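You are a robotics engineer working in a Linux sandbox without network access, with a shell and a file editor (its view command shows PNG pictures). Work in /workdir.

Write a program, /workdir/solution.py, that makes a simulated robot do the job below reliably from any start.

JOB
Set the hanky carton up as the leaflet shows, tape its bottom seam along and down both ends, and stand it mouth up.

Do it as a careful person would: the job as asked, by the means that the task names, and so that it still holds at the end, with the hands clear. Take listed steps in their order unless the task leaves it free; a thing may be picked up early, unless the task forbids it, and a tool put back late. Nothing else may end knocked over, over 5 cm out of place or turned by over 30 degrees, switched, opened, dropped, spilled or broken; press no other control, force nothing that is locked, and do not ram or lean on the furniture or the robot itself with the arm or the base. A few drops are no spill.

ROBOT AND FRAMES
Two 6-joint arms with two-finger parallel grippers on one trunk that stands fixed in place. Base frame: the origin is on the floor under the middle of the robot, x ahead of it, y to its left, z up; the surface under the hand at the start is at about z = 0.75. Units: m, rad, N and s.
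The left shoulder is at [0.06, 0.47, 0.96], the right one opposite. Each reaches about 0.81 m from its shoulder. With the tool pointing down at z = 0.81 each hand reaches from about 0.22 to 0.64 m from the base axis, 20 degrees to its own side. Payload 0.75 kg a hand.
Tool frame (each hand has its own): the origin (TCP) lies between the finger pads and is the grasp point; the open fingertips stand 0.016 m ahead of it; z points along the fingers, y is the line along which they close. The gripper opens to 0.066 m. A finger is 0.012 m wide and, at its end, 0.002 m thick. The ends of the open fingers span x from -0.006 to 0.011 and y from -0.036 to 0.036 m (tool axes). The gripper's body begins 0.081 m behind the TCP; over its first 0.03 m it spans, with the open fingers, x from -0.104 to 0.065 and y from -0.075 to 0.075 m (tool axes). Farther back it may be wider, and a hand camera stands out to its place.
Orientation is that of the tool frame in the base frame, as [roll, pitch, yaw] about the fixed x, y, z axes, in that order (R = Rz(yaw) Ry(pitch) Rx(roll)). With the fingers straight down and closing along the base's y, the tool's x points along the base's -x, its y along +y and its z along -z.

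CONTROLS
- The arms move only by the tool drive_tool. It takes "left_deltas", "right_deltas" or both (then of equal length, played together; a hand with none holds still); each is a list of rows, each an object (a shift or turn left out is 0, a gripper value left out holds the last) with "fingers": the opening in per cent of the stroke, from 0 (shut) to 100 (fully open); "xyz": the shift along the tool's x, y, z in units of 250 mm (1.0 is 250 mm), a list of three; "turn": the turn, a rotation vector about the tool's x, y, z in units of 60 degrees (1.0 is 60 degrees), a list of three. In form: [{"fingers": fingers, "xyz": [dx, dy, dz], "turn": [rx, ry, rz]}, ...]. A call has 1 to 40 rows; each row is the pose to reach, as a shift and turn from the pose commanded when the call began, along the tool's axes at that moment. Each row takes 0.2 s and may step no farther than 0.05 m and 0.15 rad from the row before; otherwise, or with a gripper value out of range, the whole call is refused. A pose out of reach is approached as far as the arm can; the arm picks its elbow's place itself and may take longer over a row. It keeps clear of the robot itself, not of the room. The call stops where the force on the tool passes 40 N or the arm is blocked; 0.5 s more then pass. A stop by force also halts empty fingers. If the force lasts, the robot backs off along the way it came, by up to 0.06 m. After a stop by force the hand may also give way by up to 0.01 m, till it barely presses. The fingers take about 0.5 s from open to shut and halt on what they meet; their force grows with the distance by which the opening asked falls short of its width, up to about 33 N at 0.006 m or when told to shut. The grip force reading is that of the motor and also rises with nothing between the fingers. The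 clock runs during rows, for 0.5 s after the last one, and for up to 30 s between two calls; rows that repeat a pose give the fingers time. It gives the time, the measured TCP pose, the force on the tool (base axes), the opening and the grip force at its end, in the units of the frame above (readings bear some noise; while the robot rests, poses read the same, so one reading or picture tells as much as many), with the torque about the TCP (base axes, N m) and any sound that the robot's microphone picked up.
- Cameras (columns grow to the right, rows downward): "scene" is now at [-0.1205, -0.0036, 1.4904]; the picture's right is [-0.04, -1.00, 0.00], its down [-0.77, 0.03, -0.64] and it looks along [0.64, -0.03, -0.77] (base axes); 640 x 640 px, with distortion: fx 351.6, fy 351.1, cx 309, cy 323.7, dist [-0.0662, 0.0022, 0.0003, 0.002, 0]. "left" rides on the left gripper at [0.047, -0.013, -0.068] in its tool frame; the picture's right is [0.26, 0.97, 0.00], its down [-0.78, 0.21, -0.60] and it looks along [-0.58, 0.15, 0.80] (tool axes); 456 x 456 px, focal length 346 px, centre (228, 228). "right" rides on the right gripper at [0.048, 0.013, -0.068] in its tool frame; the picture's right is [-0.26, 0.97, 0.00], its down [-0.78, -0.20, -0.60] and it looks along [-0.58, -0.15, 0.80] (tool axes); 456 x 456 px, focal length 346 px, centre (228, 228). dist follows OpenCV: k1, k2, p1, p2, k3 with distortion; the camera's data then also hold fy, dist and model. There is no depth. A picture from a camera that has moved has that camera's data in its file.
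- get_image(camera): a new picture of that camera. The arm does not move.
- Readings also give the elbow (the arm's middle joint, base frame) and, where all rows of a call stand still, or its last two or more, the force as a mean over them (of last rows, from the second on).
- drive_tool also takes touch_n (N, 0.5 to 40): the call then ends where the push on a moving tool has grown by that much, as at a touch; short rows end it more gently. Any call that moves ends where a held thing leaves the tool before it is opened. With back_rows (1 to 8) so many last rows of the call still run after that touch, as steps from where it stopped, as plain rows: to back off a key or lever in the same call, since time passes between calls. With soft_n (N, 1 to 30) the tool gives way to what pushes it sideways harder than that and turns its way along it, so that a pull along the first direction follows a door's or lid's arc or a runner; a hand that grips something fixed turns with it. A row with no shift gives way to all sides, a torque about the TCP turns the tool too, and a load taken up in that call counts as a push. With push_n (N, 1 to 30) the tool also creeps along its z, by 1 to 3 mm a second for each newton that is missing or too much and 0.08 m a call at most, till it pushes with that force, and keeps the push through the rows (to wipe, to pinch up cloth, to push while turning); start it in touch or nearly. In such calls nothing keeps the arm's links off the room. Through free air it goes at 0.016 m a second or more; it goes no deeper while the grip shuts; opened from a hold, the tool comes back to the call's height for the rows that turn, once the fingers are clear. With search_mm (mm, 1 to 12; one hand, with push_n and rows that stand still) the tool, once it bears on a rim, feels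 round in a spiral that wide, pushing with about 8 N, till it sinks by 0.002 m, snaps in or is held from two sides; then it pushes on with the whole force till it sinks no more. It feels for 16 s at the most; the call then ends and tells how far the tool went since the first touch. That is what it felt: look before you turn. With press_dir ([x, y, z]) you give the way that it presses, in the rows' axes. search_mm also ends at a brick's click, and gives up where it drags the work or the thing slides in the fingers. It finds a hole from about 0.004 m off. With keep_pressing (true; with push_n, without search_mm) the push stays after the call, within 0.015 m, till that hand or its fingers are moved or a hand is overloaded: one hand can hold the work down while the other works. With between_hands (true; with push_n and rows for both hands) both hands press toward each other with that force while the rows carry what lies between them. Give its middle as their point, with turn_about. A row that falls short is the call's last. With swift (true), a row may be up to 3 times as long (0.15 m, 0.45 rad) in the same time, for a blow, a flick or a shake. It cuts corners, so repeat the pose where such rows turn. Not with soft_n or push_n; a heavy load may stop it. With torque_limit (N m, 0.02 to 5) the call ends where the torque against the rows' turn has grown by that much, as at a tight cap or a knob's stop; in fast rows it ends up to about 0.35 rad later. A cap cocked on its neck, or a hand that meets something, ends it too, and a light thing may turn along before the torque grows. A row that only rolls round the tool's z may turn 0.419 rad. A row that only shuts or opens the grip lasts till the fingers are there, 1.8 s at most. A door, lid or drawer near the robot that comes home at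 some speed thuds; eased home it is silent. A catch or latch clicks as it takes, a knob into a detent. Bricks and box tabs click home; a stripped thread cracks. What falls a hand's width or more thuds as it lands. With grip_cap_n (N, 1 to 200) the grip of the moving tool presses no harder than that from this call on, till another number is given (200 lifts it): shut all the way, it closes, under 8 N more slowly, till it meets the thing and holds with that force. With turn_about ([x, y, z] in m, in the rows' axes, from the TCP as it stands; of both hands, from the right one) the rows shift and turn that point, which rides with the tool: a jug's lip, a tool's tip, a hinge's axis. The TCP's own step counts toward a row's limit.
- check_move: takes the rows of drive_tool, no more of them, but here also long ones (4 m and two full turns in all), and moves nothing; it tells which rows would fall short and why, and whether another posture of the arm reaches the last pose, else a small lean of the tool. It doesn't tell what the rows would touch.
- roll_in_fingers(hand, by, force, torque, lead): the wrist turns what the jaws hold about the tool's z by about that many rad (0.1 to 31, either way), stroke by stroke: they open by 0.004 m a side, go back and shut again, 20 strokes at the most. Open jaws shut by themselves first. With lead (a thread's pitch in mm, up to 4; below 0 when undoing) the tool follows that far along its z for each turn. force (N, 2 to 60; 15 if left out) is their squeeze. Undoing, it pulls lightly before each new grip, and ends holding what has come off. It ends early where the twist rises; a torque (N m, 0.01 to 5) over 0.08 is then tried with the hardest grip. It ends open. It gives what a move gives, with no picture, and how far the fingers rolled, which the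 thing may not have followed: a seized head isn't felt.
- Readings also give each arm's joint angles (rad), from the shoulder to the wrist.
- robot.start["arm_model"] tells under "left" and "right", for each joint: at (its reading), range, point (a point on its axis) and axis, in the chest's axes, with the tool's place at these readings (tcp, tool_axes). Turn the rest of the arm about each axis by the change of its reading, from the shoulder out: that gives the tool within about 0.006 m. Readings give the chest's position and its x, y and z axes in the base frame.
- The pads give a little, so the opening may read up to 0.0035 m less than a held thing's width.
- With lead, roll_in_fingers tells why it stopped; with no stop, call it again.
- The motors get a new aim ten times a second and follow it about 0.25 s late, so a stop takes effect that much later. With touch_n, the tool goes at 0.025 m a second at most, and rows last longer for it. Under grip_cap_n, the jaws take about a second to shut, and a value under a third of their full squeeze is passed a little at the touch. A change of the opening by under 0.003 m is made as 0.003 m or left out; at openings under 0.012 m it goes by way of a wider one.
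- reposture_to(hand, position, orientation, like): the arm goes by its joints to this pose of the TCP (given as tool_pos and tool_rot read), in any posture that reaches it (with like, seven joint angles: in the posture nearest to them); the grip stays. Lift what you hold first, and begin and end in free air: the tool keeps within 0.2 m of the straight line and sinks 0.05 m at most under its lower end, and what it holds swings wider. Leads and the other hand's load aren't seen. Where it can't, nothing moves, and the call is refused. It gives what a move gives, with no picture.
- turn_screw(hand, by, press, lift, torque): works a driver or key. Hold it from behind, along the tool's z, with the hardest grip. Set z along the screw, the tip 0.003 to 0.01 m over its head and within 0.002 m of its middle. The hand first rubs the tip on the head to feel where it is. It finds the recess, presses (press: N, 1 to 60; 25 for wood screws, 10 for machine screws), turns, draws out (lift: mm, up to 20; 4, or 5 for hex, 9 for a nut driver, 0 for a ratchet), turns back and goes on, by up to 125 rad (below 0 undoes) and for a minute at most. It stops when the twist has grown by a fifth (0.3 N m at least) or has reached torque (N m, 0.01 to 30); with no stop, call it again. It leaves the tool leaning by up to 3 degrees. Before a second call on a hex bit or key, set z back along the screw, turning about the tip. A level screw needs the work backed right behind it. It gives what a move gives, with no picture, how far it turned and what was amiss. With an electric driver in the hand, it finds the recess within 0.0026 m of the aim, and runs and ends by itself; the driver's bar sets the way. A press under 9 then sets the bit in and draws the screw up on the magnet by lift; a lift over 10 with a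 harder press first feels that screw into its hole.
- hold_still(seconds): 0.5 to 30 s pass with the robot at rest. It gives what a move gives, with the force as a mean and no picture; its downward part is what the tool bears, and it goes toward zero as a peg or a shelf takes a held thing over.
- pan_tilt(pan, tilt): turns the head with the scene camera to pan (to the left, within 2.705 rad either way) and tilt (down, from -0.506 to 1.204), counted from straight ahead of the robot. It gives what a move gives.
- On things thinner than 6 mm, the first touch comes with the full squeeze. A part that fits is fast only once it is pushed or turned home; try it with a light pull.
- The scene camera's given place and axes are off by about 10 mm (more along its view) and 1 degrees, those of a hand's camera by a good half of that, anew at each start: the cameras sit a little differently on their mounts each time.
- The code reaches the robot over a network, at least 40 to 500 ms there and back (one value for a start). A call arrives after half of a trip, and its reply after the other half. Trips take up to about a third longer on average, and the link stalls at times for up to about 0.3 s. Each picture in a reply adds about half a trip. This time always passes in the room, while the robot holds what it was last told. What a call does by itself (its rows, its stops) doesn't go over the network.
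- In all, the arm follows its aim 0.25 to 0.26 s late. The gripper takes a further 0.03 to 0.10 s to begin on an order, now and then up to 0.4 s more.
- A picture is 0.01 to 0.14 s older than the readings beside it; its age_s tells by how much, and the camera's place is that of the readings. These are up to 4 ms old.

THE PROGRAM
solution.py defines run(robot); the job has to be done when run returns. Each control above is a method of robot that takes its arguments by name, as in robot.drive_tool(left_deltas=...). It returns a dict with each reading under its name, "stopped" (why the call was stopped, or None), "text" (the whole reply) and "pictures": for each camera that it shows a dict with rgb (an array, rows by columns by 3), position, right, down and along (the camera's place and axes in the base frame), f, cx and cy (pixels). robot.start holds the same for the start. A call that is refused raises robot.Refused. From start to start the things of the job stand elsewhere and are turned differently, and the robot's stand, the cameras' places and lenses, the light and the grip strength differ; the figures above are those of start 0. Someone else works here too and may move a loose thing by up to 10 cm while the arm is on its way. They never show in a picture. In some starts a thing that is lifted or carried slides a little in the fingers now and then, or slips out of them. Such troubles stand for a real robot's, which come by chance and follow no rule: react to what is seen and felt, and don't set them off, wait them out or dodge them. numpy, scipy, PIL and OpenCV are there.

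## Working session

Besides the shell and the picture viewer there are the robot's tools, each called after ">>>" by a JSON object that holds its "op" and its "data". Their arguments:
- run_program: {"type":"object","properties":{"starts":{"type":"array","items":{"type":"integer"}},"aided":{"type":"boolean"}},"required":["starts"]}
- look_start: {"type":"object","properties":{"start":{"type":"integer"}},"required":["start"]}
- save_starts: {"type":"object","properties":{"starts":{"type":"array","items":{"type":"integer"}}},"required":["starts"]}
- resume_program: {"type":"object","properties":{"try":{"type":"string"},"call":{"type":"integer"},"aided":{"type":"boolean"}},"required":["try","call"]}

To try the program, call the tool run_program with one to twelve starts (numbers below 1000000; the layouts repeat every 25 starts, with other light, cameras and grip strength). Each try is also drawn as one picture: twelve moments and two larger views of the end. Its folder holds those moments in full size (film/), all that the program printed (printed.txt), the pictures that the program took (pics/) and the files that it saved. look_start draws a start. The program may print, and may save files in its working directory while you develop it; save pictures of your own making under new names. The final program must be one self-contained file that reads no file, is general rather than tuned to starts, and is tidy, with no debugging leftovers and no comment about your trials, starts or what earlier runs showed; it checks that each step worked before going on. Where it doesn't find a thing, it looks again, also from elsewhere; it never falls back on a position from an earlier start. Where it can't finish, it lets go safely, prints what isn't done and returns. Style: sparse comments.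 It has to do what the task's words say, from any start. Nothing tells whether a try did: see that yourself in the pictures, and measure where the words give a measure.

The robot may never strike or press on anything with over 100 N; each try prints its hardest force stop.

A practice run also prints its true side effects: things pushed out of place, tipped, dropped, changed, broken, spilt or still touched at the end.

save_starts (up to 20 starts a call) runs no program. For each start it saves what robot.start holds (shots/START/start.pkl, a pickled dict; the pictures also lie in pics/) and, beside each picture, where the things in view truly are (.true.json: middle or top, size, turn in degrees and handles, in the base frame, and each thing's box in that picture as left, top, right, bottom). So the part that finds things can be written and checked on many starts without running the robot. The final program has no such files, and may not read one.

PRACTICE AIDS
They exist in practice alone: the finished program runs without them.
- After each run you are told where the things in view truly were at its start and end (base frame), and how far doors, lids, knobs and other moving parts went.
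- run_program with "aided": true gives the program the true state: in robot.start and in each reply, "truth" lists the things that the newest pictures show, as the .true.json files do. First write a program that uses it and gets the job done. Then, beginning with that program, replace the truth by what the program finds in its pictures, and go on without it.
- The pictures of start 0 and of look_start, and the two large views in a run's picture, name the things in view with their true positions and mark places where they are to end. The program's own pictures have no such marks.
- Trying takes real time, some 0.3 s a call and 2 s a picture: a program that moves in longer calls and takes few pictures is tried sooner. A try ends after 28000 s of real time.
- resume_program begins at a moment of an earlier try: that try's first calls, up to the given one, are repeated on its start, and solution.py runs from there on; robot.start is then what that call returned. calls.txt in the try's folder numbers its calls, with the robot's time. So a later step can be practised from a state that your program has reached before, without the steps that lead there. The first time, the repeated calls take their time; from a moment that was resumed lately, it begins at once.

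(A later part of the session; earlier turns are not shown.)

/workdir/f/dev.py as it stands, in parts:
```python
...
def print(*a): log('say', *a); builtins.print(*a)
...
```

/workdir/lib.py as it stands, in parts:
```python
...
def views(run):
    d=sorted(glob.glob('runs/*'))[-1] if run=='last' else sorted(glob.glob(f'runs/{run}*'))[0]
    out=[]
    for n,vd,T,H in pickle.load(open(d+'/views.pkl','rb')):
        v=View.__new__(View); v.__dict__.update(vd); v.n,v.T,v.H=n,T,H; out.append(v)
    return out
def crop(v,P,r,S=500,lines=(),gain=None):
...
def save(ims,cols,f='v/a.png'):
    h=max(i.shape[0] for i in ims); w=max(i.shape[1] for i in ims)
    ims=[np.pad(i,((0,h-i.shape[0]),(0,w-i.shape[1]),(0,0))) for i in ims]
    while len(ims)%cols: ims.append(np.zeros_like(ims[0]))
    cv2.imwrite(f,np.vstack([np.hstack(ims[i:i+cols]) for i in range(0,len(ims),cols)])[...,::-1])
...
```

>>> {"op": "run_program", "data": {"starts": [120,121,122,123,124,127,130,132,140,142], "aided": true}}

```text
start 120: the program ran to its end; ended at 714 s after 315 calls; force stops 0; side effects: none; picture: runs/092_start120/film.png
truly, at the start (base frame, m): hanky carton middle [0.455, -0.047, 0.751], turned -118.0 degrees; hanky carton back wall middle [0.39, -0.171, 0.76], turned to 178.0 degrees (shut 90.0, open 0.0); hanky carton back bottom flap middle [0.31, -0.13, 0.76], turned to 0.0 degrees (shut 90.0, open 0.0); hanky carton back top flap middle [0.47, -0.213, 0.76], turned to 0.0 degrees (shut 90.0, open 0.0); hanky carton left bottom flap middle [0.394, 0.024, 0.757], turned to 0.0 degrees (shut 90.0, open 0.0); hanky carton front bottom flap middle [0.375, -0.006, 0.751], turned to 0.0 degrees (shut 90.0, open 0.0); hanky carton left wall middle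 [0.471, -0.016, 0.757], turned to 2.0 degrees (shut 90.0, open 0.0); hanky carton front top flap middle [0.535, -0.089, 0.751], turned to 0.0 degrees (shut 90.0, open 0.0); hanky carton left top flap middle [0.548, -0.056, 0.757], turned to 0.0 degrees (shut 90.0, open 0.0); blue tape gun middle [0.471, -0.432, 0.779], turned -29.0 degrees; marker pen middle [0.605, 0.325, 0.759], turned 7.0 degrees
truly, at the end (base frame, m): hanky carton middle [0.485, 0.007, 0.806], turned -108.0 degrees; hanky carton left top flap middle [0.45, 0.129, 0.893], turned to 0.0 degrees (shut 90.0, open 0.0); blue tape gun middle [0.473, -0.434, 0.779], turned -30.0 degrees; hanky carton right top flap middle [0.383, -0.074, 0.893], turned to 0.0 degrees (shut 90.0, open 0.0); hanky carton back top flap middle [0.348, 0.049, 0.897], turned to -0.7 degrees (shut 90.0, open 0.0); hanky carton left wall middle [0.45, 0.129, 0.806], turned to 88.8 degrees (shut 90.0, open 0.0); new tape roll middle [0.605, 0.415, 0.774], turned -90.0 degrees; marker pen middle [0.605, 0.325, 0.759], turned 7.0 degrees; hanky carton front top flap middle [0.484, 0.007, 0.897], turned to 0.8 degrees (shut 90.0, open 0.0); hanky carton right wall middle [0.383, -0.074, 0.806], turned to 88.8 degrees (shut 90.0, open 0.0)
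truly, parts that move: hanky carton back wall turns from 90 (shut) to 0 (open) degrees: 178 at the start, 45 to 178 on the way, 91.2 at the end; hanky carton back bottom flap turns from 90 (shut) to 0 (open) degrees: 0 at the start, -4.4 to 90.4 on the way, 90.3 at the end; hanky carton back top flap turns from 90 (shut) to 0 (open) degrees: 0 at the start, -6.2 to 2.3 on the way, -0.7 at the end; hanky carton left bottom flap turns from 90 (shut) to 0 (open) degrees: 0 at the start, 0 to 158.2 on the way, 90.1 at the end; hanky carton front bottom flap turns from 90 (shut) to 0 (open) degrees: 0 at the start, -1.5 to 90.5 on the way, 90.3 at the end; hanky carton left wall turns from 90 (shut) to 0 (open) degrees: 2 at the start, 2 to 135.1 on the way, 88.8 at the end; hanky carton front top flap turns from 90 (shut) to 0 (open) degrees: 0 at the start, 0 to 13 on the way, 0.8 at the end; hanky carton left top flap turns from 90 (shut) to 0 (open) degrees: 0 at the start, 0 to 0 on the way, 0 at the end
The carton is set up, taped and stands mouth up.

start 121: the program ran to its end; ended at 681 s after 331 calls; force stops 0; side effects: none; picture: runs/092_start121/film.png
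truly, at the start (base frame, m): hanky carton back wall middle [0.393, -0.176, 0.76], turned to 178.0 degrees (shut 90.0, open 0.0); hanky carton back bottom flap middle [0.304, -0.163, 0.76], turned to 0.0 degrees (shut 90.0, open 0.0); hanky carton back top flap middle [0.483, -0.189, 0.76], turned to 0.0 degrees (shut 90.0, open 0.0); hanky carton front bottom flap middle [0.324, -0.025, 0.751], turned to 0.0 degrees (shut 90.0, open 0.0); hanky carton left bottom flap middle [0.332, 0.01, 0.757], turned to 0.0 degrees (shut 90.0, open 0.0); hanky carton left wall middle [0.418, -0.003, 0.757], turned to 2.0 degrees (shut 90.0, open 0.0); hanky carton front top flap middle [0.503, -0.051, 0.751], turned to 0.0 degrees (shut 90.0, open 0.0); blue tape gun middle [0.44, -0.448, 0.779], turned -4.0 degrees; hanky carton left top flap middle [0.504, -0.016, 0.757], turned to 0.0 degrees (shut 90.0, open 0.0); carton leaflet middle [0.703, -0.066, 0.883], turned -79.0 degrees
truly, at the end (base frame, m): hanky carton middle [0.488, 0.005, 0.806], turned -107.0 degrees; hanky carton left top flap middle [0.451, 0.128, 0.893], turned to -0.0 degrees (shut 90.0, open 0.0); blue tape gun middle [0.45, -0.446, 0.779], turned -8.0 degrees; hanky carton right top flap middle [0.388, -0.076, 0.893], turned to -0.0 degrees (shut 90.0, open 0.0); new tape roll middle [0.555, 0.365, 0.774], turned -90.0 degrees; hanky carton left wall middle [0.451, 0.128, 0.806], turned to 89.1 degrees (shut 90.0, open 0.0); hanky carton back top flap middle [0.351, 0.046, 0.897], turned to 0.8 degrees (shut 90.0, open 0.0); marker pen middle [0.555, 0.275, 0.759], turned 7.0 degrees; hanky carton front top flap middle [0.488, 0.006, 0.897], turned to 0.9 degrees (shut 90.0, open 0.0); hanky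 carton right wall middle [0.388, -0.076, 0.806], turned to 89.1 degrees (shut 90.0, open 0.0)
truly, parts that move: hanky carton back wall turns from 90 (shut) to 0 (open) degrees: 178 at the start, 45 to 178 on the way, 90.9 at the end; hanky carton back bottom flap turns from 90 (shut) to 0 (open) degrees: 0 at the start, -3.9 to 90.5 on the way, 90.3 at the end; hanky carton back top flap turns from 90 (shut) to 0 (open) degrees: 0 at the start, -3.5 to 2.3 on the way, 0.8 at the end; hanky carton front bottom flap turns from 90 (shut) to 0 (open) degrees: 0 at the start, -1.5 to 90.6 on the way, 90.3 at the end; hanky carton left bottom flap turns from 90 (shut) to 0 (open) degrees: 0 at the start, 0 to 157.2 on the way, 90 at the end; hanky carton left wall turns from 90 (shut) to 0 (open) degrees: 2 at the start, 2 to 135 on the way, 89.1 at the end; hanky carton front top flap turns from 90 (shut) to 0 (open) degrees: 0 at the start, 0 to 7.7 on the way, 0.9 at the end; hanky carton left top flap turns from 90 (shut) to 0 (open) degrees: 0 at the start, 0 to 0 on the way, -0 at the end
Looking again, since stopped in row 4 (right hand): the held thing left the tool; the commanded pose is now the measured one.
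The carton is set up, taped and stands mouth up.

start 122: the program ran to its end; ended at 806 s after 389 calls; force stops 0; side effects: none; picture: runs/092_start122/film.png
truly, at the start (base frame, m): hanky carton back top flap middle [0.405, -0.09, 0.76], turned to 0.0 degrees (shut 90.0, open 0.0); hanky carton back wall middle [0.346, -0.021, 0.76], turned to 178.0 degrees (shut 90.0, open 0.0); hanky carton back bottom flap middle [0.287, 0.047, 0.76], turned to 0.0 degrees (shut 90.0, open 0.0); hanky carton front bottom flap middle [0.394, 0.138, 0.751], turned to 0.0 degrees (shut 90.0, open 0.0); hanky carton left bottom flap middle [0.423, 0.158, 0.757], turned to 0.0 degrees (shut 90.0, open 0.0); hanky carton front top flap middle [0.511, 0.0, 0.751], turned to 0.0 degrees (shut 90.0, open 0.0); blue tape gun middle [0.452, -0.344, 0.779], turned 17.0 degrees; hanky carton left wall middle [0.479, 0.092, 0.757], turned to 2.0 degrees (shut 90.0, open 0.0); hanky carton left top flap middle [0.536, 0.026, 0.757], turned to 0.0 degrees (shut 90.0, open 0.0)
truly, at the end (base frame, m): hanky carton middle [0.49, 0.008, 0.806], turned -108.0 degrees; hanky carton left top flap middle [0.455, 0.131, 0.893], turned to 0.0 degrees (shut 90.0, open 0.0); blue tape gun middle [0.448, -0.337, 0.779], turned 24.0 degrees; hanky carton right top flap middle [0.389, -0.072, 0.893], turned to 0.0 degrees (shut 90.0, open 0.0); marker pen middle [0.555, 0.375, 0.759], turned 7.0 degrees; new tape roll middle [0.555, 0.465, 0.774], turned -90.0 degrees; hanky carton back top flap middle [0.354, 0.051, 0.897], turned to 1.0 degrees (shut 90.0, open 0.0); hanky carton left wall middle [0.455, 0.131, 0.806], turned to 89.4 degrees (shut 90.0, open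 0.0); hanky carton front top flap middle [0.49, 0.008, 0.897], turned to 0.8 degrees (shut 90.0, open 0.0); hanky carton right wall middle [0.389, -0.072, 0.806], turned to 89.4 degrees (shut 90.0, open 0.0)
truly, parts that move: hanky carton back top flap turns from 90 (shut) to 0 (open) degrees: 0 at the start, -8.9 to 2.4 on the way, 1 at the end; hanky carton back wall turns from 90 (shut) to 0 (open) degrees: 178 at the start, 45 to 178 on the way, 90.6 at the end; hanky carton back bottom flap turns from 90 (shut) to 0 (open) degrees: 0 at the start, -10 to 90.5 on the way, 90.3 at the end; hanky carton front bottom flap turns from 90 (shut) to 0 (open) degrees: 0 at the start, -4.1 to 90.5 on the way, 90.3 at the end; hanky carton left bottom flap turns from 90 (shut) to 0 (open) degrees: 0 at the start, 0 to 157.8 on the way, 90 at the end; hanky carton front top flap turns from 90 (shut) to 0 (open) degrees: 0 at the start, -0.6 to 6.9 on the way, 0.8 at the end; hanky carton left wall turns from 90 (shut) to 0 (open) degrees: 2 at the start, 2 to 135 on the way, 89.4 at the end; hanky carton left top flap turns from 90 (shut) to 0 (open) degrees: 0 at the start, 0 to 0 on the way, 0 at the end
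The carton is set up, taped and stands mouth up.

start 123: the program ran to its end; ended at 735 s after 323 calls; force stops 0; side effects: none; picture: runs/092_start123/film.png
truly, at the start (base frame, m): hanky carton back bottom flap middle [0.327, -0.174, 0.76], turned to 0.0 degrees (shut 90.0, open 0.0); hanky carton left wall middle [0.382, 0.015, 0.757], turned to 2.0 degrees (shut 90.0, open 0.0); hanky carton back wall middle [0.416, -0.157, 0.76], turned to 178.0 degrees (shut 90.0, open 0.0); hanky carton left bottom flap middle [0.296, -0.002, 0.757], turned to 0.0 degrees (shut 90.0, open 0.0); hanky carton front bottom flap middle [0.3, -0.037, 0.751], turned to 0.0 degrees (shut 90.0, open 0.0); hanky carton left top flap middle [0.467, 0.032, 0.757], turned to 0.0 degrees (shut 90.0, open 0.0); hanky carton front top flap middle [0.477, -0.002, 0.751], turned to 0.0 degrees (shut 90.0, open 0.0); hanky carton back top flap middle [0.505, -0.139, 0.76], turned to 0.0 degrees (shut 90.0, open 0.0); marker pen middle [0.605, 0.275, 0.759], turned 7.0 degrees; blue tape gun middle [0.479, -0.472, 0.779], turned 22.0 degrees
truly, at the end (base frame, m): hanky carton middle [0.475, 0.013, 0.806], turned -107.0 degrees; hanky carton left top flap middle [0.438, 0.135, 0.893], turned to -0.0 degrees (shut 90.0, open 0.0); hanky carton right top flap middle [0.375, -0.069, 0.893], turned to 0.1 degrees (shut 90.0, open 0.0); blue tape gun middle [0.482, -0.47, 0.779], turned 19.0 degrees; hanky carton back top flap middle [0.338, 0.053, 0.897], turned to 0.6 degrees (shut 90.0, open 0.0); hanky carton left wall middle [0.438, 0.135, 0.806], turned to 88.9 degrees (shut 90.0, open 0.0); new tape roll middle [0.605, 0.365, 0.774], turned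 -90.0 degrees; hanky carton front top flap middle [0.475, 0.014, 0.897], turned to 1.0 degrees (shut 90.0, open 0.0); marker pen middle [0.605, 0.275, 0.759], turned 7.0 degrees; hanky carton right wall middle [0.375, -0.069, 0.806], turned to 88.9 degrees (shut 90.0, open 0.0); hanky carton back wall middle [0.338, 0.053, 0.806], turned to 91.1 degrees (shut 90.0, open 0.0)
truly, parts that move: hanky carton back bottom flap turns from 90 (shut) to 0 (open) degrees: 0 at the start, -4 to 90.5 on the way, 90.3 at the end; hanky carton left wall turns from 90 (shut) to 0 (open) degrees: 2 at the start, 2 to 135 on the way, 88.9 at the end; hanky carton back wall turns from 90 (shut) to 0 (open) degrees: 178 at the start, 45 to 178 on the way, 91.1 at the end; hanky carton left bottom flap turns from 90 (shut) to 0 (open) degrees: 0 at the start, 0 to 157.8 on the way, 90 at the end; hanky carton front bottom flap turns from 90 (shut) to 0 (open) degrees: 0 at the start, -0.7 to 90.5 on the way, 90.3 at the end; hanky carton left top flap turns from 90 (shut) to 0 (open) degrees: 0 at the start, 0 to 0 on the way, -0 at the end; hanky carton front top flap turns from 90 (shut) to 0 (open) degrees: 0 at the start, 0 to 8.2 on the way, 1 at the end; hanky carton back top flap turns from 90 (shut) to 0 (open) degrees: 0 at the start, -3.7 to 2.5 on the way, 0.6 at the end
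Looking again, since stopped in row 5 (right hand): the held thing left the tool; the commanded pose is now the measured one.
The carton is set up, taped and stands mouth up.

start 124: the program ran to its end; ended at 666 s after 314 calls; force stops 0; side effects: none; picture: runs/092_start124/film.png
truly, at the start (base frame, m): hanky carton middle [0.358, -0.075, 0.751], turned -72.0 degrees; blue tape gun middle [0.418, -0.407, 0.779], turned -9.0 degrees; hanky carton left wall middle [0.347, -0.041, 0.757], turned to 2.0 degrees (shut 90.0, open 0.0); hanky carton left top flap middle [0.43, -0.015, 0.757], turned to 0.0 degrees (shut 90.0, open 0.0); hanky carton back wall middle [0.4, -0.208, 0.76], turned to 178.0 degrees (shut 90.0, open 0.0); hanky carton left bottom flap middle [0.265, -0.067, 0.757], turned to 0.0 degrees (shut 90.0, open 0.0); hanky carton front top flap middle [0.444, -0.047, 0.751], turned to 0.0 degrees (shut 90.0, open 0.0); hanky carton back bottom flap middle [0.314, -0.235, 0.76], turned to 0.0 degrees (shut 90.0, open 0.0); hanky carton back top flap middle [0.486, -0.181, 0.76], turned to 0.0 degrees (shut 90.0, open 0.0); hanky carton front bottom flap middle [0.272, -0.102, 0.751], turned to 0.0 degrees (shut 90.0, open 0.0); carton leaflet middle [0.711, -0.004, 0.883], turned -85.0 degrees; marker pen middle [0.555, 0.325, 0.759], turned 7.0 degrees; flat cup carton first short base flap middle [0.764, -0.421, 0.786], turned to 0.1 degrees (shut 90.0, open 0.0); used tissue carton first short base flap middle [0.792, -0.407, 0.818], turned to -8.8 degrees (shut 90.0, open 0.0); flat cup carton second long base flap middle [0.764, -0.456, 0.783], turned to 0.0 degrees (shut 90.0, open 0.0); flat tea carton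 first short base flap middle [0.768, -0.423, 0.774], turned to 0.1 degrees (shut 90.0, open 0.0)
truly, at the end (base frame, m): hanky carton middle [0.483, 0.005, 0.806], turned -108.0 degrees; hanky carton left top flap middle [0.447, 0.128, 0.893], turned to 0.0 degrees (shut 90.0, open 0.0); blue tape gun middle [0.421, -0.407, 0.779], turned -11.0 degrees; hanky carton right top flap middle [0.382, -0.075, 0.893], turned to 0.0 degrees (shut 90.0, open 0.0); new tape roll middle [0.555, 0.415, 0.774], turned -90.0 degrees; marker pen middle [0.555, 0.325, 0.759], turned 7.0 degrees; hanky carton back top flap middle [0.347, 0.047, 0.897], turned to 0.3 degrees (shut 90.0, open 0.0); hanky carton left wall middle [0.447, 0.128, 0.806], turned to 89.1 degrees (shut 90.0, open 0.0); hanky carton front top flap middle [0.483, 0.005, 0.897], turned to 1.3 degrees (shut 90.0, open 0.0); hanky carton right wall middle [0.382, -0.075, 0.806], turned to 89.1 degrees (shut 90.0, open 0.0)
truly, parts that move: hanky carton left wall turns from 90 (shut) to 0 (open) degrees: 2 at the start, 2 to 135 on the way, 89.1 at the end; hanky carton left top flap turns from 90 (shut) to 0 (open) degrees: 0 at the start, 0 to 0 on the way, 0 at the end; hanky carton back wall turns from 90 (shut) to 0 (open) degrees: 178 at the start, 45 to 178 on the way, 90.9 at the end; hanky carton left bottom flap turns from 90 (shut) to 0 (open) degrees: 0 at the start, 0 to 157.7 on the way, 90.8 at the end; hanky carton front top flap turns from 90 (shut) to 0 (open) degrees: 0 at the start, 0 to 9.8 on the way, 1.3 at the end; hanky carton back bottom flap turns from 90 (shut) to 0 (open) degrees: 0 at the start, -3.8 to 90.5 on the way, 90.4 at the end; hanky carton back top flap turns from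 90 (shut) to 0 (open) degrees: 0 at the start, -6.9 to 2.2 on the way, 0.3 at the end; hanky carton front bottom flap turns from 90 (shut) to 0 (open) degrees: 0 at the start, -1.6 to 90.5 on the way, 90.4 at the end
The carton is set up, taped and stands mouth up.

start 127: the program ran to its end; ended at 759 s after 311 calls; force stops 0; side effects: none; picture: runs/092_start127/film.png
truly, at the start (base frame, m): hanky carton back top flap middle [0.359, -0.109, 0.76], turned to 0.0 degrees (shut 90.0, open 0.0); hanky carton back bottom flap middle [0.323, 0.068, 0.76], turned to 0.0 degrees (shut 90.0, open 0.0); hanky carton front bottom flap middle [0.46, 0.096, 0.751], turned to 0.0 degrees (shut 90.0, open 0.0); hanky carton back wall middle [0.341, -0.02, 0.76], turned to 178.0 degrees (shut 90.0, open 0.0); hanky carton left bottom flap middle [0.495, 0.1, 0.757], turned to 0.0 degrees (shut 90.0, open 0.0); hanky carton front top flap middle [0.496, -0.081, 0.751], turned to 0.0 degrees (shut 90.0, open 0.0); hanky carton left top flap middle [0.53, -0.071, 0.757], turned to 0.0 degrees (shut 90.0, open 0.0); marker pen middle [0.555, 0.275, 0.759], turned 7.0 degrees; hanky carton left wall middle [0.513, 0.014, 0.757], turned to 2.0 degrees (shut 90.0, open 0.0); new tape roll middle [0.555, 0.365, 0.774], turned -90.0 degrees; blue tape gun middle [0.463, -0.434, 0.779], turned -1.0 degrees; carton leaflet middle [0.758, -0.119, 0.883], turned -94.0 degrees
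truly, at the end (base frame, m): hanky carton middle [0.479, 0.011, 0.806], turned -107.0 degrees; hanky carton left top flap middle [0.442, 0.133, 0.893], turned to 0.0 degrees (shut 90.0, open 0.0); blue tape gun middle [0.469, -0.433, 0.779], turned -6.0 degrees; hanky carton right top flap middle [0.379, -0.07, 0.893], turned to -0.0 degrees (shut 90.0, open 0.0); new tape roll middle [0.555, 0.365, 0.774], turned -90.0 degrees; hanky carton back top flap middle [0.342, 0.053, 0.897], turned to -0.2 degrees (shut 90.0, open 0.0); hanky carton left wall middle [0.442, 0.133, 0.806], turned to 89.6 degrees (shut 90.0, open 0.0); marker pen middle [0.555, 0.275, 0.759], turned 7.0 degrees; hanky carton front top flap middle [0.478, 0.011, 0.897], turned to 1.0 degrees (shut 90.0, open 0.0); hanky carton right wall middle [0.379, -0.07, 0.806], turned to 89.6 degrees (shut 90.0, open 0.0); hanky carton back wall middle [0.342, 0.052, 0.806], turned to 90.4 degrees (shut 90.0, open 0.0)
truly, parts that move: hanky carton back top flap turns from 90 (shut) to 0 (open) degrees: 0 at the start, -2.1 to 2.7 on the way, -0.2 at the end; hanky carton back bottom flap turns from 90 (shut) to 0 (open) degrees: 0 at the start, -4.1 to 90.6 on the way, 90.4 at the end; hanky carton front bottom flap turns from 90 (shut) to 0 (open) degrees: 0 at the start, -1.5 to 90.6 on the way, 90.4 at the end; hanky carton back wall turns from 90 (shut) to 0 (open) degrees: 178 at the start, 45 to 178 on the way, 90.4 at the end; hanky carton left bottom flap turns from 90 (shut) to 0 (open) degrees: 0 at the start, 0 to 157.6 on the way, 91.4 at the end; hanky carton front top flap turns from 90 (shut) to 0 (open) degrees: 0 at the start, 0 to 7.6 on the way, 1 at the end; hanky carton left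 top flap turns from 90 (shut) to 0 (open) degrees: 0 at the start, 0 to 0 on the way, 0 at the end; hanky carton left wall turns from 90 (shut) to 0 (open) degrees: 2 at the start, 2 to 135 on the way, 89.6 at the end
The carton is set up, taped and stands mouth up.

start 130: the program ran to its end; ended at 771 s after 306 calls; force stops 0; side effects: none; picture: runs/092_start130/film.png
truly, at the start (base frame, m): hanky carton back bottom flap middle [0.417, -0.166, 0.76], turned to 0.0 degrees (shut 90.0, open 0.0); hanky carton left bottom flap middle [0.44, 0.008, 0.757], turned to 0.0 degrees (shut 90.0, open 0.0); hanky carton front bottom flap middle [0.433, -0.027, 0.751], turned to 0.0 degrees (shut 90.0, open 0.0); hanky carton back wall middle [0.506, -0.176, 0.76], turned to 178.0 degrees (shut 90.0, open 0.0); hanky carton left wall middle [0.527, -0.003, 0.757], turned to 2.0 degrees (shut 90.0, open 0.0); hanky carton back top flap middle [0.596, -0.187, 0.76], turned to 0.0 degrees (shut 90.0, open 0.0); hanky carton front top flap middle [0.613, -0.048, 0.751], turned to 0.0 degrees (shut 90.0, open 0.0); hanky carton left top flap middle [0.613, -0.013, 0.757], turned to 0.0 degrees (shut 90.0, open 0.0); blue tape gun middle [0.517, -0.42, 0.779], turned 6.0 degrees
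truly, at the end (base frame, m): hanky carton middle [0.506, 0.01, 0.806], turned -107.0 degrees; hanky carton left top flap middle [0.468, 0.132, 0.893], turned to 0.0 degrees (shut 90.0, open 0.0); blue tape gun middle [0.518, -0.414, 0.779], turned 12.0 degrees; hanky carton right top flap middle [0.406, -0.072, 0.893], turned to 0.0 degrees (shut 90.0, open 0.0); hanky carton back top flap middle [0.368, 0.049, 0.897], turned to 0.3 degrees (shut 90.0, open 0.0); hanky carton left wall middle [0.468, 0.132, 0.806], turned to 89.0 degrees (shut 90.0, open 0.0); hanky carton front top flap middle [0.505, 0.01, 0.897], turned to 0.7 degrees (shut 90.0, open 0.0); new tape roll middle [0.655, 0.415, 0.774], turned -90.0 degrees; hanky carton right wall middle [0.406, -0.072, 0.806], turned to 89.0 degrees (shut 90.0, open 0.0); marker pen middle [0.655, 0.325, 0.759], turned 7.0 degrees; hanky carton back wall middle [0.368, 0.049, 0.806], turned to 91.0 degrees (shut 90.0, open 0.0)
truly, parts that move: hanky carton back bottom flap turns from 90 (shut) to 0 (open) degrees: 0 at the start, -4 to 90.5 on the way, 90.3 at the end; hanky carton left bottom flap turns from 90 (shut) to 0 (open) degrees: 0 at the start, 0 to 157.7 on the way, 90.2 at the end; hanky carton front bottom flap turns from 90 (shut) to 0 (open) degrees: 0 at the start, -0.7 to 90.5 on the way, 90.3 at the end; hanky carton back wall turns from 90 (shut) to 0 (open) degrees: 178 at the start, 45 to 178 on the way, 91 at the end; hanky carton left wall turns from 90 (shut) to 0 (open) degrees: 2 at the start, 2 to 135 on the way, 89 at the end; hanky carton back top flap turns from 90 (shut) to 0 (open) degrees: 0 at the start, -3.1 to 2.2 on the way, 0.3 at the end; hanky carton front top flap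 turns from 90 (shut) to 0 (open) degrees: 0 at the start, 0 to 6.5 on the way, 0.7 at the end; hanky carton left top flap turns from 90 (shut) to 0 (open) degrees: 0 at the start, 0 to 0 on the way, 0 at the end
The carton is set up, taped and stands mouth up.

start 132: the program ran to its end; ended at 814 s after 364 calls; force stops 0; side effects: none; picture: runs/092_start132/film.png
truly, at the start (base frame, m): hanky carton left bottom flap middle [0.294, -0.066, 0.757], turned to 0.0 degrees (shut 90.0, open 0.0); hanky carton front bottom flap middle [0.329, -0.065, 0.751], turned to 0.0 degrees (shut 90.0, open 0.0); hanky carton back bottom flap middle [0.468, -0.047, 0.76], turned to 0.0 degrees (shut 90.0, open 0.0); hanky carton left wall middle [0.283, 0.021, 0.757], turned to 2.0 degrees (shut 90.0, open 0.0); hanky carton back top flap middle [0.446, 0.132, 0.76], turned to 0.0 degrees (shut 90.0, open 0.0); blue tape gun middle [0.383, -0.261, 0.779], turned -14.0 degrees; hanky carton front top flap middle [0.307, 0.115, 0.751], turned to 0.0 degrees (shut 90.0, open 0.0); hanky carton left top flap middle [0.273, 0.107, 0.757], turned to 0.0 degrees (shut 90.0, open 0.0); hanky carton back wall middle [0.457, 0.042, 0.76], turned to 178.0 degrees (shut 90.0, open 0.0); marker pen middle [0.505, 0.375, 0.759], turned 7.0 degrees; carton leaflet middle [0.68, 0.101, 0.883], turned -91.0 degrees; new tape roll middle [0.505, 0.465, 0.774], turned -90.0 degrees
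truly, at the end (base frame, m): hanky carton middle [0.485, 0.019, 0.806], turned -107.0 degrees; hanky carton left top flap middle [0.447, 0.14, 0.893], turned to 0.3 degrees (shut 90.0, open 0.0); blue tape gun middle [0.382, -0.258, 0.779], turned -14.0 degrees; hanky carton right top flap middle [0.386, -0.063, 0.893], turned to 0.9 degrees (shut 90.0, open 0.0); new tape roll middle [0.505, 0.465, 0.774], turned -90.0 degrees; marker pen middle [0.505, 0.375, 0.759], turned 7.0 degrees; hanky carton back top flap middle [0.348, 0.058, 0.897], turned to 0.8 degrees (shut 90.0, open 0.0); hanky carton left wall middle [0.447, 0.14, 0.806], turned to 89.2 degrees (shut 90.0, open 0.0); hanky carton front top flap middle [0.484, 0.019, 0.897], turned to 1.0 degrees (shut 90.0, open 0.0); hanky carton right wall middle [0.385, -0.064, 0.806], turned to 89.2 degrees (shut 90.0, open 0.0); used tissue carton first short base flap middle [0.742, -0.357, 0.818], turned to -8.8 degrees (shut 90.0, open 0.0); flat cup carton first short base flap middle [0.714, -0.371, 0.786], turned to 0.1 degrees (shut 90.0, open 0.0); used tissue carton second long base flap middle [0.739, -0.38, 0.808], turned to -0.0 degrees (shut 90.0, open 0.0); flat biscuit carton first short base flap middle [0.73, -0.37, 0.792], turned to 0.1 degrees (shut 90.0, open 0.0); flat cup carton second long base flap middle [0.714, -0.406, 0.783], turned to 0.0 degrees (shut 90.0, open 0.0)
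truly, parts that move: hanky carton left bottom flap turns from 90 (shut) to 0 (open) degrees: 0 at the start, 0 to 157.4 on the way, 90 at the end; hanky carton front bottom flap turns from 90 (shut) to 0 (open) degrees: 0 at the start, -1.2 to 90.4 on the way, 90.3 at the end; hanky carton back bottom flap turns from 90 (shut) to 0 (open) degrees: 0 at the start, -3.9 to 90.5 on the way, 90.3 at the end; hanky carton left wall turns from 90 (shut) to 0 (open) degrees: 2 at the start, 2 to 135.1 on the way, 89.2 at the end; hanky carton back top flap turns from 90 (shut) to 0 (open) degrees: 0 at the start, -3.7 to 1.3 on the way, 0.8 at the end; hanky carton front top flap turns from 90 (shut) to 0 (open) degrees: 0 at the start, -0.1 to 11.8 on the way, 1 at the end; hanky carton left top flap turns from 90 (shut) to 0 (open) degrees: 0 at the start, 0 to 0.5 on the way, 0.3 at the end; hanky carton back wall turns from 90 (shut) to 0 (open) degrees: 178 at the start, 45 to 178 on the way, 90.8 at the end
The carton is set up, taped and stands mouth up.

start 140: the program ran to its end; ended at 931 s after 362 calls; force stops 0; side effects: none; picture: runs/092_start140/film.png
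truly, at the start (base frame, m): hanky carton middle [0.414, 0.004, 0.751], turned -2.0 degrees; hanky carton left bottom flap middle [0.375, -0.082, 0.757], turned to 0.0 degrees (shut 90.0, open 0.0); hanky carton front bottom flap middle [0.41, -0.087, 0.751], turned to 0.0 degrees (shut 90.0, open 0.0); hanky carton left wall middle [0.379, 0.005, 0.757], turned to 2.0 degrees (shut 90.0, open 0.0); blue tape gun middle [0.473, -0.308, 0.779], turned 12.0 degrees; hanky carton back bottom flap middle [0.55, -0.093, 0.76], turned to 0.0 degrees (shut 90.0, open 0.0); hanky carton left top flap middle [0.383, 0.092, 0.757], turned to 0.0 degrees (shut 90.0, open 0.0); hanky carton front top flap middle [0.418, 0.094, 0.751], turned to 0.0 degrees (shut 90.0, open 0.0); hanky carton back wall middle [0.554, -0.002, 0.76], turned to 178.0 degrees (shut 90.0, open 0.0); hanky carton back top flap middle [0.558, 0.088, 0.76], turned to 0.0 degrees (shut 90.0, open 0.0)
truly, at the end (base frame, m): hanky carton middle [0.486, 0.015, 0.806], turned -107.0 degrees; hanky carton left top flap middle [0.449, 0.136, 0.893], turned to 0.3 degrees (shut 90.0, open 0.0); blue tape gun middle [0.478, -0.307, 0.779], turned 10.0 degrees; hanky carton right top flap middle [0.386, -0.067, 0.893], turned to -0.0 degrees (shut 90.0, open 0.0); hanky carton left wall middle [0.449, 0.136, 0.806], turned to 88.5 degrees (shut 90.0, open 0.0); hanky carton back top flap middle [0.349, 0.054, 0.897], turned to 0.8 degrees (shut 90.0, open 0.0); new tape roll middle [0.605, 0.465, 0.774], turned -90.0 degrees; marker pen middle [0.605, 0.375, 0.759], turned 7.0 degrees; hanky carton front top flap middle [0.486, 0.015, 0.897], turned to 1.2 degrees (shut 90.0, open 0.0); hanky carton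 right wall middle [0.386, -0.067, 0.806], turned to 88.5 degrees (shut 90.0, open 0.0)
truly, parts that move: hanky carton left bottom flap turns from 90 (shut) to 0 (open) degrees: 0 at the start, 0 to 157.7 on the way, 90 at the end; hanky carton front bottom flap turns from 90 (shut) to 0 (open) degrees: 0 at the start, -0.7 to 90.5 on the way, 90.3 at the end; hanky carton left wall turns from 90 (shut) to 0 (open) degrees: 2 at the start, 2 to 135 on the way, 88.5 at the end; hanky carton back bottom flap turns from 90 (shut) to 0 (open) degrees: 0 at the start, -4.3 to 90.6 on the way, 90.3 at the end; hanky carton left top flap turns from 90 (shut) to 0 (open) degrees: 0 at the start, 0 to 0.5 on the way, 0.3 at the end; hanky carton front top flap turns from 90 (shut) to 0 (open) degrees: 0 at the start, -0.2 to 11.8 on the way, 1.2 at the end; hanky carton back wall turns from 90 (shut) to 0 (open) degrees: 178 at the start, 45 to 178 on the way, 91.5 at the end; hanky carton back top flap turns from 90 (shut) to 0 (open) degrees: 0 at the start, -3.1 to 2.3 on the way, 0.8 at the end
The carton is set up, taped and stands mouth up.

start 142: the program ran to its end; ended at 746 s after 327 calls; force stops 0; side effects: none; picture: runs/092_start142/film.png
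truly, at the start (base frame, m): hanky carton middle [0.453, -0.065, 0.751], turned 78.0 degrees; hanky carton back top flap middle [0.393, 0.091, 0.76], turned to 0.0 degrees (shut 90.0, open 0.0); hanky carton back wall middle [0.481, 0.072, 0.76], turned to 178.0 degrees (shut 90.0, open 0.0); hanky carton front top flap middle [0.364, -0.046, 0.751], turned to 0.0 degrees (shut 90.0, open 0.0); hanky carton left top flap middle [0.36, -0.081, 0.757], turned to 0.0 degrees (shut 90.0, open 0.0); hanky carton left wall middle [0.445, -0.099, 0.757], turned to 2.0 degrees (shut 90.0, open 0.0); hanky carton back bottom flap middle [0.57, 0.053, 0.76], turned to 0.0 degrees (shut 90.0, open 0.0); hanky carton front bottom flap middle [0.541, -0.084, 0.751], turned to 0.0 degrees (shut 90.0, open 0.0); hanky carton left bottom flap middle [0.531, -0.117, 0.757], turned to 0.0 degrees (shut 90.0, open 0.0); blue tape gun middle [0.539, -0.448, 0.779], turned -18.0 degrees; marker pen middle [0.655, 0.225, 0.759], turned 7.0 degrees; new tape roll middle [0.655, 0.315, 0.774], turned -90.0 degrees
truly, at the end (base frame, m): hanky carton middle [0.506, 0.003, 0.806], turned -109.0 degrees; hanky carton left top flap middle [0.473, 0.125, 0.893], turned to 0.3 degrees (shut 90.0, open 0.0); hanky carton right top flap middle [0.403, -0.076, 0.893], turned to -0.0 degrees (shut 90.0, open 0.0); blue tape gun middle [0.54, -0.447, 0.779], turned -20.0 degrees; hanky carton back top flap middle [0.37, 0.046, 0.897], turned to 0.7 degrees (shut 90.0, open 0.0); hanky carton left wall middle [0.473, 0.125, 0.806], turned to 87.8 degrees (shut 90.0, open 0.0); new tape roll middle [0.655, 0.315, 0.774], turned -90.0 degrees; hanky carton front top flap middle [0.505, 0.004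, 0.897], turned to 1.1 degrees (shut 90.0, open 0.0); hanky carton right wall middle [0.402, -0.076, 0.806], turned to 87.8 degrees (shut 90.0, open 0.0); marker pen middle [0.655, 0.225, 0.759], turned 7.0 degrees
truly, parts that move: hanky carton back top flap turns from 90 (shut) to 0 (open) degrees: 0 at the start, -2.1 to 1.6 on the way, 0.7 at the end; hanky carton back wall turns from 90 (shut) to 0 (open) degrees: 178 at the start, 45 to 178 on the way, 92.2 at the end; hanky carton front top flap turns from 90 (shut) to 0 (open) degrees: 0 at the start, 0 to 9.5 on the way, 1.1 at the end; hanky carton left top flap turns from 90 (shut) to 0 (open) degrees: 0 at the start, 0 to 0.5 on the way, 0.3 at the end; hanky carton left wall turns from 90 (shut) to 0 (open) degrees: 2 at the start, 2 to 135 on the way, 87.8 at the end; hanky carton back bottom flap turns from 90 (shut) to 0 (open) degrees: 0 at the start, -4.1 to 90.4 on the way, 90.2 at the end; hanky carton front bottom flap turns from 90 (shut) to 0 (open) degrees: 0 at the start, -1.6 to 90.4 on the way, 90.3 at the end; hanky carton left bottom flap turns from 90 (shut) to 0 (open) degrees: 0 at the start, 0 to 157.9 on the way, 89.9 at the end
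The carton is set up, taped and stands mouth up.
```

```bash
cd /workdir; ./R 092 150 8; rm -rf f_old5; cp -r f f_old5; cat t10.py | head -20
```

```text
== 092_start120: drag open stand left right crease slide longs tape flip  held [-1 -0 -3] [-1.3 0.3 0.2] 
[0.68 0.8  0.74 0.07] [0.26 0.47 0.61 0.01] 
== 092_start121: open stand left right crease slide longs tape tape flip  held [-3 0 -1] [-2.4 24. 1.3] 
  !! 205 drive_tool stopped in row 4 (right hand): the held thing left the tool; the commanded pose is now the measured one
say Looking again, since stopped in row 4 (right hand): the held thing left the tool; the commanded pose is now the measured one.
[0.77 0.91 0.79 0.04] [0.52 0.67 0.76 0.01] 
== 092_start122: clear_gun drag open stand left right right crease slide longs tape flip  held [1 0 1] [-1.5 20.5 0.7] 
[0.87 0.92 0.86 0.08] [0.39 0.43 0.53 0.01] 
== 092_start123: open stand left right crease slide longs tape tape flip  held [2 0 0] [-1.7 -1.1 0.1] 
  !! 201 drive_tool stopped in row 5 (right hand): the held thing left the tool; the commanded pose is now the measured one
say Looking again, since stopped in row 5 (right hand): the held thing left the tool; the commanded pose is now the measured one.
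[0.86 0.84 0.74 0.04] [0.24 0.39 0.51 0.01] 
== 092_start124: drag open stand left right crease slide longs tape flip  held [0 0 -1] [-1.8 1.3 0.3] 
[0.78 0.93 0.87 0.13] [0.29 0.38 0.48 0.03] 
== 092_start127: drag open stand left right crease slide longs tape flip  held [4 0 -2] [-1.3 -1.9 0.2] 
[0.76 0.85 0.8  0.07] [0.42 0.62 0.67 0.01] 
== 092_start130: drag open stand left right crease slide longs tape flip  held [-0 -0 -0] [-1.7 0.6 0. ] 
[0.81 0.79 0.76 0.03] [0.27 0.45 0.65 0.01] 
== 092_start132: clear_gun drag open stand left right crease slide longs tape flip  held [2 1 3] [-2.6 18. 1.3] 
[0.83 0.86 0.8  0.06] [0.63 0.43 0.33 0.  ] 
== 092_start140: clear_gun drag open stand left right crease slide longs tape flip  held [2 0 4] [-1.3 17.6 0.1] 
[0.76 0.83 0.73 0.06] [0.28 0.46 0.59 0.02] 
== 092_start142: drag drag open stand left right crease slide longs tape flip  held [-1 0 -1] [-1.6 19.9 0.5] 
[0.58 0.87 0.77 0.06] [0.41 0.48 0.62 0.05] 
from lib import *
ims=[]
for run in sys.argv[1:]:
    V=tagged(run)
    T=[v for v in V if v.tag=='tail_is_long']
    for v in T[:2] if T[1].name=='right' else T[:1]+T[-1:]:
        c,u,_,_=true_carton(v.T); s=-1 if v.name=='scene' else 1
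        u=u*np.sign(-u[1])
        ims.append(upright(v,np.r_[c[:2],LID-0.04]+s*0.108*u,45 if v.name=='scene' else 120,300))
save(ims,4)
```

```bash
cd /workdir && sed -i 's/45 if v.name==.scene. else 120,300))/45 if v.name=="scene" else 120,200))/; s/save(ims,4)/save(ims,5 if len(ims)>8 else 4)/' t10.py && python3 t10.py 092_start120 092_start121 092_start122 092_start123 092_start124 092_start127 092_start130 092_start132 092_start140 092_start142; awk '/say step fold_right/{c++} c==1' runs/092_start122/log.txt | cut -c1-170 | head -24
```

```text
say step fold_right
-- hold_back
156 365s sw l[469 67 1025] e[1 1 -1] F[-4 3 -1] w50 W=86 lB=48 [324 -2 875] -90/90
159 365s see bottom up [391 -7] -90 W86 [ 0  0  0 48] q0.32/154 d[-5 -2] 1 W=86 lB=48  (8s)
160 375s m l[465 34 978] e[-1 -1 0] F[0 -0 3] W=86 lB=49 [324 -2 875] -90/90
161 376s g l[466 33 977] e[-0 -3 -1] F[2 -1 6] w4 W=86 bB=3 lB=49 [326 17 878] -97/91
-- fold_short
162 380s sw r[440 -166 990] e[-0 -0 1] F[1 -0 2] w0 W=87 bB=2 lB=49 [326 16 877] -97/91
163 381s m r[439 -132 993] e[-1 0 0] F[-3 -2 1] W=87 bB=2 lB=49 [326 16 877] -97/91
164 382s m r[441 -128 994] e[1 -1 1] F[-2 -1 0] W=87 bB=2 lB=49 [326 16 877] -97/91
165 383s m r[443 -117 992] e[3 -3 -0] F[-1 -4 1] l[466 34 978] e[-0 -2 -0] F[-3 5 4] W=89 lB=49 rB=8 [324 9 876] -96/90
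166 384s m r[446 -108 986] e[8 -10 -0] F[-2 -9 4] l[467 36 977] e[1 1 -1] F[-4 6 2] W=91 bB=-2 lB=49 rB=14 [324 5 876] -95/90
167 385s m r[444 -98 978] e[13 -16 5] F[2 -8 9] l[467 36 977] e[1 1 -1] F[-0 4 5] W=93 bB=-5 lB=49 rB=27 [321 3 875] -96/90
168 386s m r[441 -92 966] e[22 -18 17] F[4 -7 14] l[464 37 977] e[-2 1 -1] F[0 4 4] W=96 bB=-8 fB=-2 lB=49 rB=43 bT=-3 [317 -7 876] -95/90
169 388s m r[434 -95 962] e[25 -15 33] F[7 -7 16] l[460 34 977] e[-6 -1 -1] F[-4 7 6] W=97 bB=-10 fB=-4 lB=49 rB=46 bT=-9 fT=5 [310 -10 876] -95/90
170 390s m r[406 -94 1038] e[-2 0 -1] F[1 2 -3] W=85 bB=-4 lB=48 rB=22 [327 7 876] -89/90
171 391s g l[467 37 978] e[1 1 0] F[-0 -0 -0] w30 W=85 lB=48 rB=22 [327 7 875] -89/90
172 392s m l[468 138 1047] e[2 1 -2] F[5 -3 1] W=85 lB=48 rB=22 [327 7 875] -89/90
175 392s see bottom up [393 0] -89 W84 [ 0 24  0 48] q0.36/158 d[-5 -3] 1 W=85 lB=48 rB=22  (7s)
```

View /workdir/v/a.png

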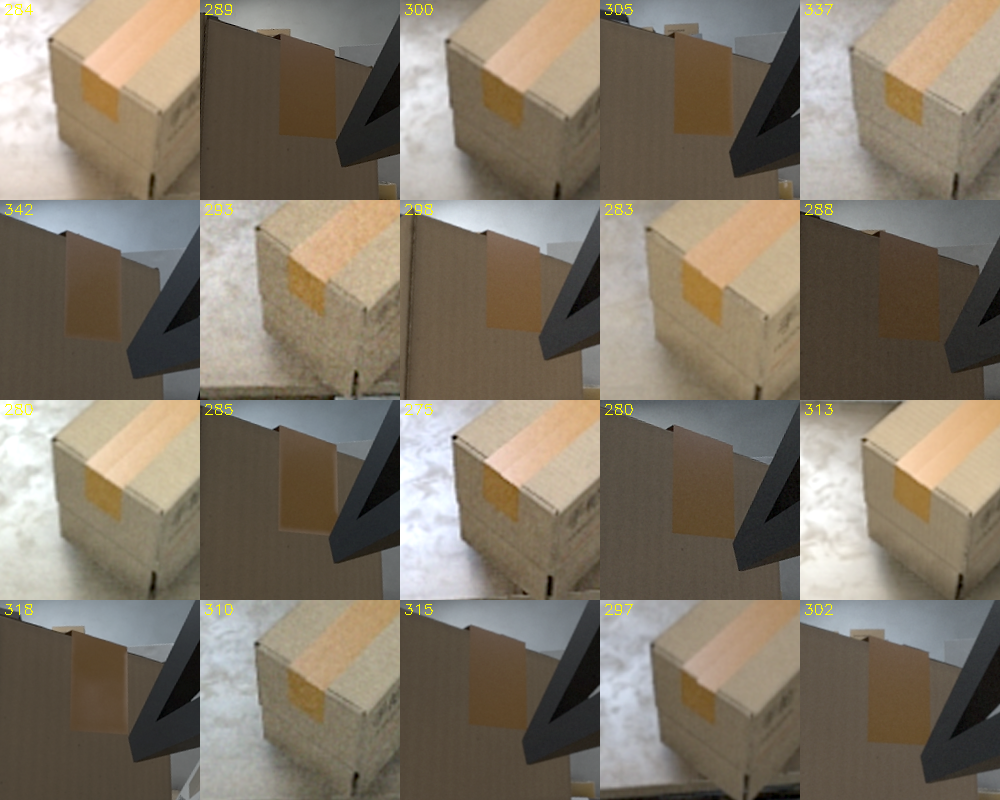

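```bash
cd /workdir && for f in $(grep -l "left the tool" runs/0[7-9]*/log.txt); do echo "== $f"; grep -m1 " see gun" $f | cut -c1-80; n=$(grep -n -m1 "left the tool" $f | cut -d: -f1); sed -n "$((n-2)),$((n))p" $f | cut -c1-110; tail -n +$n $f | grep -m1 -E "see gun" | cut -c1-100; done 2>&1 | head -70
```

```text
== runs/076_start104/log.txt
30 40s see gun [477 -277] 0 d[3 -2] (6s)
  !! 266 drive_tool stopped in row 4 (right hand): the force on the tool passed its limit at 40 N (the reading
say Looking again, since stopped in row 4 (right hand): the force on the tool passed its limit at 40 N (the re
  !! 267 drive_tool stopped in row 4 (right hand): the held thing left the tool; the commanded pose is now the
280 652s see gun [487 -269] 2 d[3 -2] (5s)
== runs/077_start110/log.txt
36 47s see gun [443 -455] -9 d[-6 -5] (7s)
  !! 206 drive_tool right hand out of reach, approached as far as the arm can: row 1 (row 1: the arm can't tak
say Looking again, since it found no way there; nothing moved.
  !! 208 drive_tool stopped in row 5 (right hand): the held thing left the tool; the commanded pose is now the
229 545s see gun [464 -452] -4 d[-6 -4] (7s)
== runs/077_start111/log.txt
36 43s see gun [450 -296] -13 d[1 -6] (7s)
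45 108s m r[368 -302 774] e[-0 1 1] F[-0 0 1] W=2  [451 15 751] -79/0
46 109s g r[369 -302 773] e[1 2 0] F[1 2 0] w22 W=2  [451 15 751] -79/0
  !! 47 drive_tool stopped in row 8 (right hand): the held thing left the tool; the commanded pose is now the 
56 121s see gun [453 -292] -14 d[1 -6] (5s)
== runs/077_start119/log.txt
36 40s see gun [550 -504] 16 d[13 4] (7s)
-- lay_gun
247 530s sw r[432 -550 1023] e[-0 1 1] F[-5 1 -6] p0.0 w21.7 T0.20  W=89 [344 -141 875] -43/90
  !! 248 drive_tool stopped in row 5 (right hand): the held thing left the tool; the commanded pose is now the
295 see gun FAILED W=89 bB=90 fB=90 lB=90 rB=90 [478 6 806] -107/90
== runs/078_start111/log.txt
   held: shift [-3 -7 -47] rot [ -1.  -11.1   1. ]
grip 0.0 12
  !! 53 drive_tool stopped in row 1 (right hand): the held thing left the tool; the commanded pose is now the 
== runs/079_start104/log.txt
57 115s g r[404 -300 775] e[2 2 2] F[-1 -1 5] w22 W=2  [419 144 751] -98/0
say grip 32.8
  !! 58 drive_tool stopped in row 8 (right hand): the held thing left the tool; the commanded pose is now the 
== runs/079_start110/log.txt
97 242s g r[380 -461 773] e[-1 -1 -0] F[1 -1 1] w22 W=2  [376 -70 751] -81/0
say grip 29.9
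  !! 98 drive_tool stopped in row 8 (right hand): the held thing left the tool; the commanded pose is now the 
== runs/079_start119/log.txt
38 70s m r[470 -550 916] e[1 3 3] F[1 -0 -7] p0.0 w21.7 T0.30  W=2  [407 -72 751] -74/0
   held: shift [-1 0 1] rot [-0.5 -2.3 -0.1]
  !! 40 drive_tool heard: thud | stopped in row 4 (right hand): the held thing left the tool; the commanded po
== runs/080_start111/log.txt
36 43s see gun [451 -297] -13 d[2 -6] (8s)
218 482s g r[375 -414 774] e[1 1 1] F[-1 -0 3] w22 W=89 bB=90 fB=90 lB=92 rB=91 [336 -152 875] -42/90
219 484s m r[375 -413 918] e[1 1 5] F[0 1 -7] p0.0 w21.9 T0.24  W=89 [336 -152 875] -42/90
  !! 220 drive_tool stopped in row 21 (right hand): the held thing left the tool; the commanded pose is now th
242 530s see gun [543 -290] -168 d[-3 -4] (6s)
== runs/092_start121/log.txt
36 41s see gun [484 -433] -4 d[8 8] (6s)
203 423s g r[404 -453 775] e[-0 2 2] F[1 0 4] w22 W=90 bB=90 fB=90 lB=91 rB=91 [331 -154 875] -43/90
204 426s m r[407 -453 918] e[3 1 5] F[0 1 -6] p0.0 w21.9 T0.17  W=90 [331 -154 875] -43/90
  !! 205 drive_tool stopped in row 4 (right hand): the held thing left the tool; the commanded pose is now the
228 470s see gun [458 -457] 0 d[8 10] (7s)
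== runs/092_start123/log.txt
36 47s see gun [517 -451] 22 d[9 -1] (5s)
199 452s low r[454 -502 772] e[0 3 -1] F[-0 -1 2] w66 W=89 bB=90 fB=90 lB=91 rB=91 [322 -147 875] -44/90
200 453s g r[455 -503 772] e[1 2 -1] F[0 -0 3] w22 W=89 bB=90 fB=90 lB=91 rB=91 [322 -147 875] -44/90
  !! 201 drive_tool stopped in row 5 (right hand): the held thing left the tool; the commanded pose is now the
224 503s see gun [512 -452] 21 d[8 -1] (7s)
```

```bash
cd /workdir && cat > t13.py <<'E'
from lib import *
ims=[]
for run in ('077_start119','079_start119','080_start111','092_start121'):
    V=[v for v in views(run) if v.name=='scene']
    v=V[-1] if run[:3]!='092' else V[5]
    if run=='077_start119': v=V[-7]
    t=v.T['blue tape gun']; print(run,v.n,t['centre'],t['yaw'],t['tilt'],t.get('handles'))
    ims.append(crop(v,t['centre'],75,330))
save(ims,4)
E
python3 t13.py
```

```text
077_start119 428 [0.304, -0.404, 0.777] 44.0 172 [[0.225, -0.456, 0.764]]
079_start119 103 [0.51, -0.527, 0.779] 19.0 0 [[0.428, -0.574, 0.779]]
080_start111 422 [0.578, -0.269, 0.779] -167.0 0 [[0.665, -0.231, 0.779]]
092_start121 32 [0.44, -0.448, 0.779] -4.0 0 [[0.346, -0.458, 0.779]]
```

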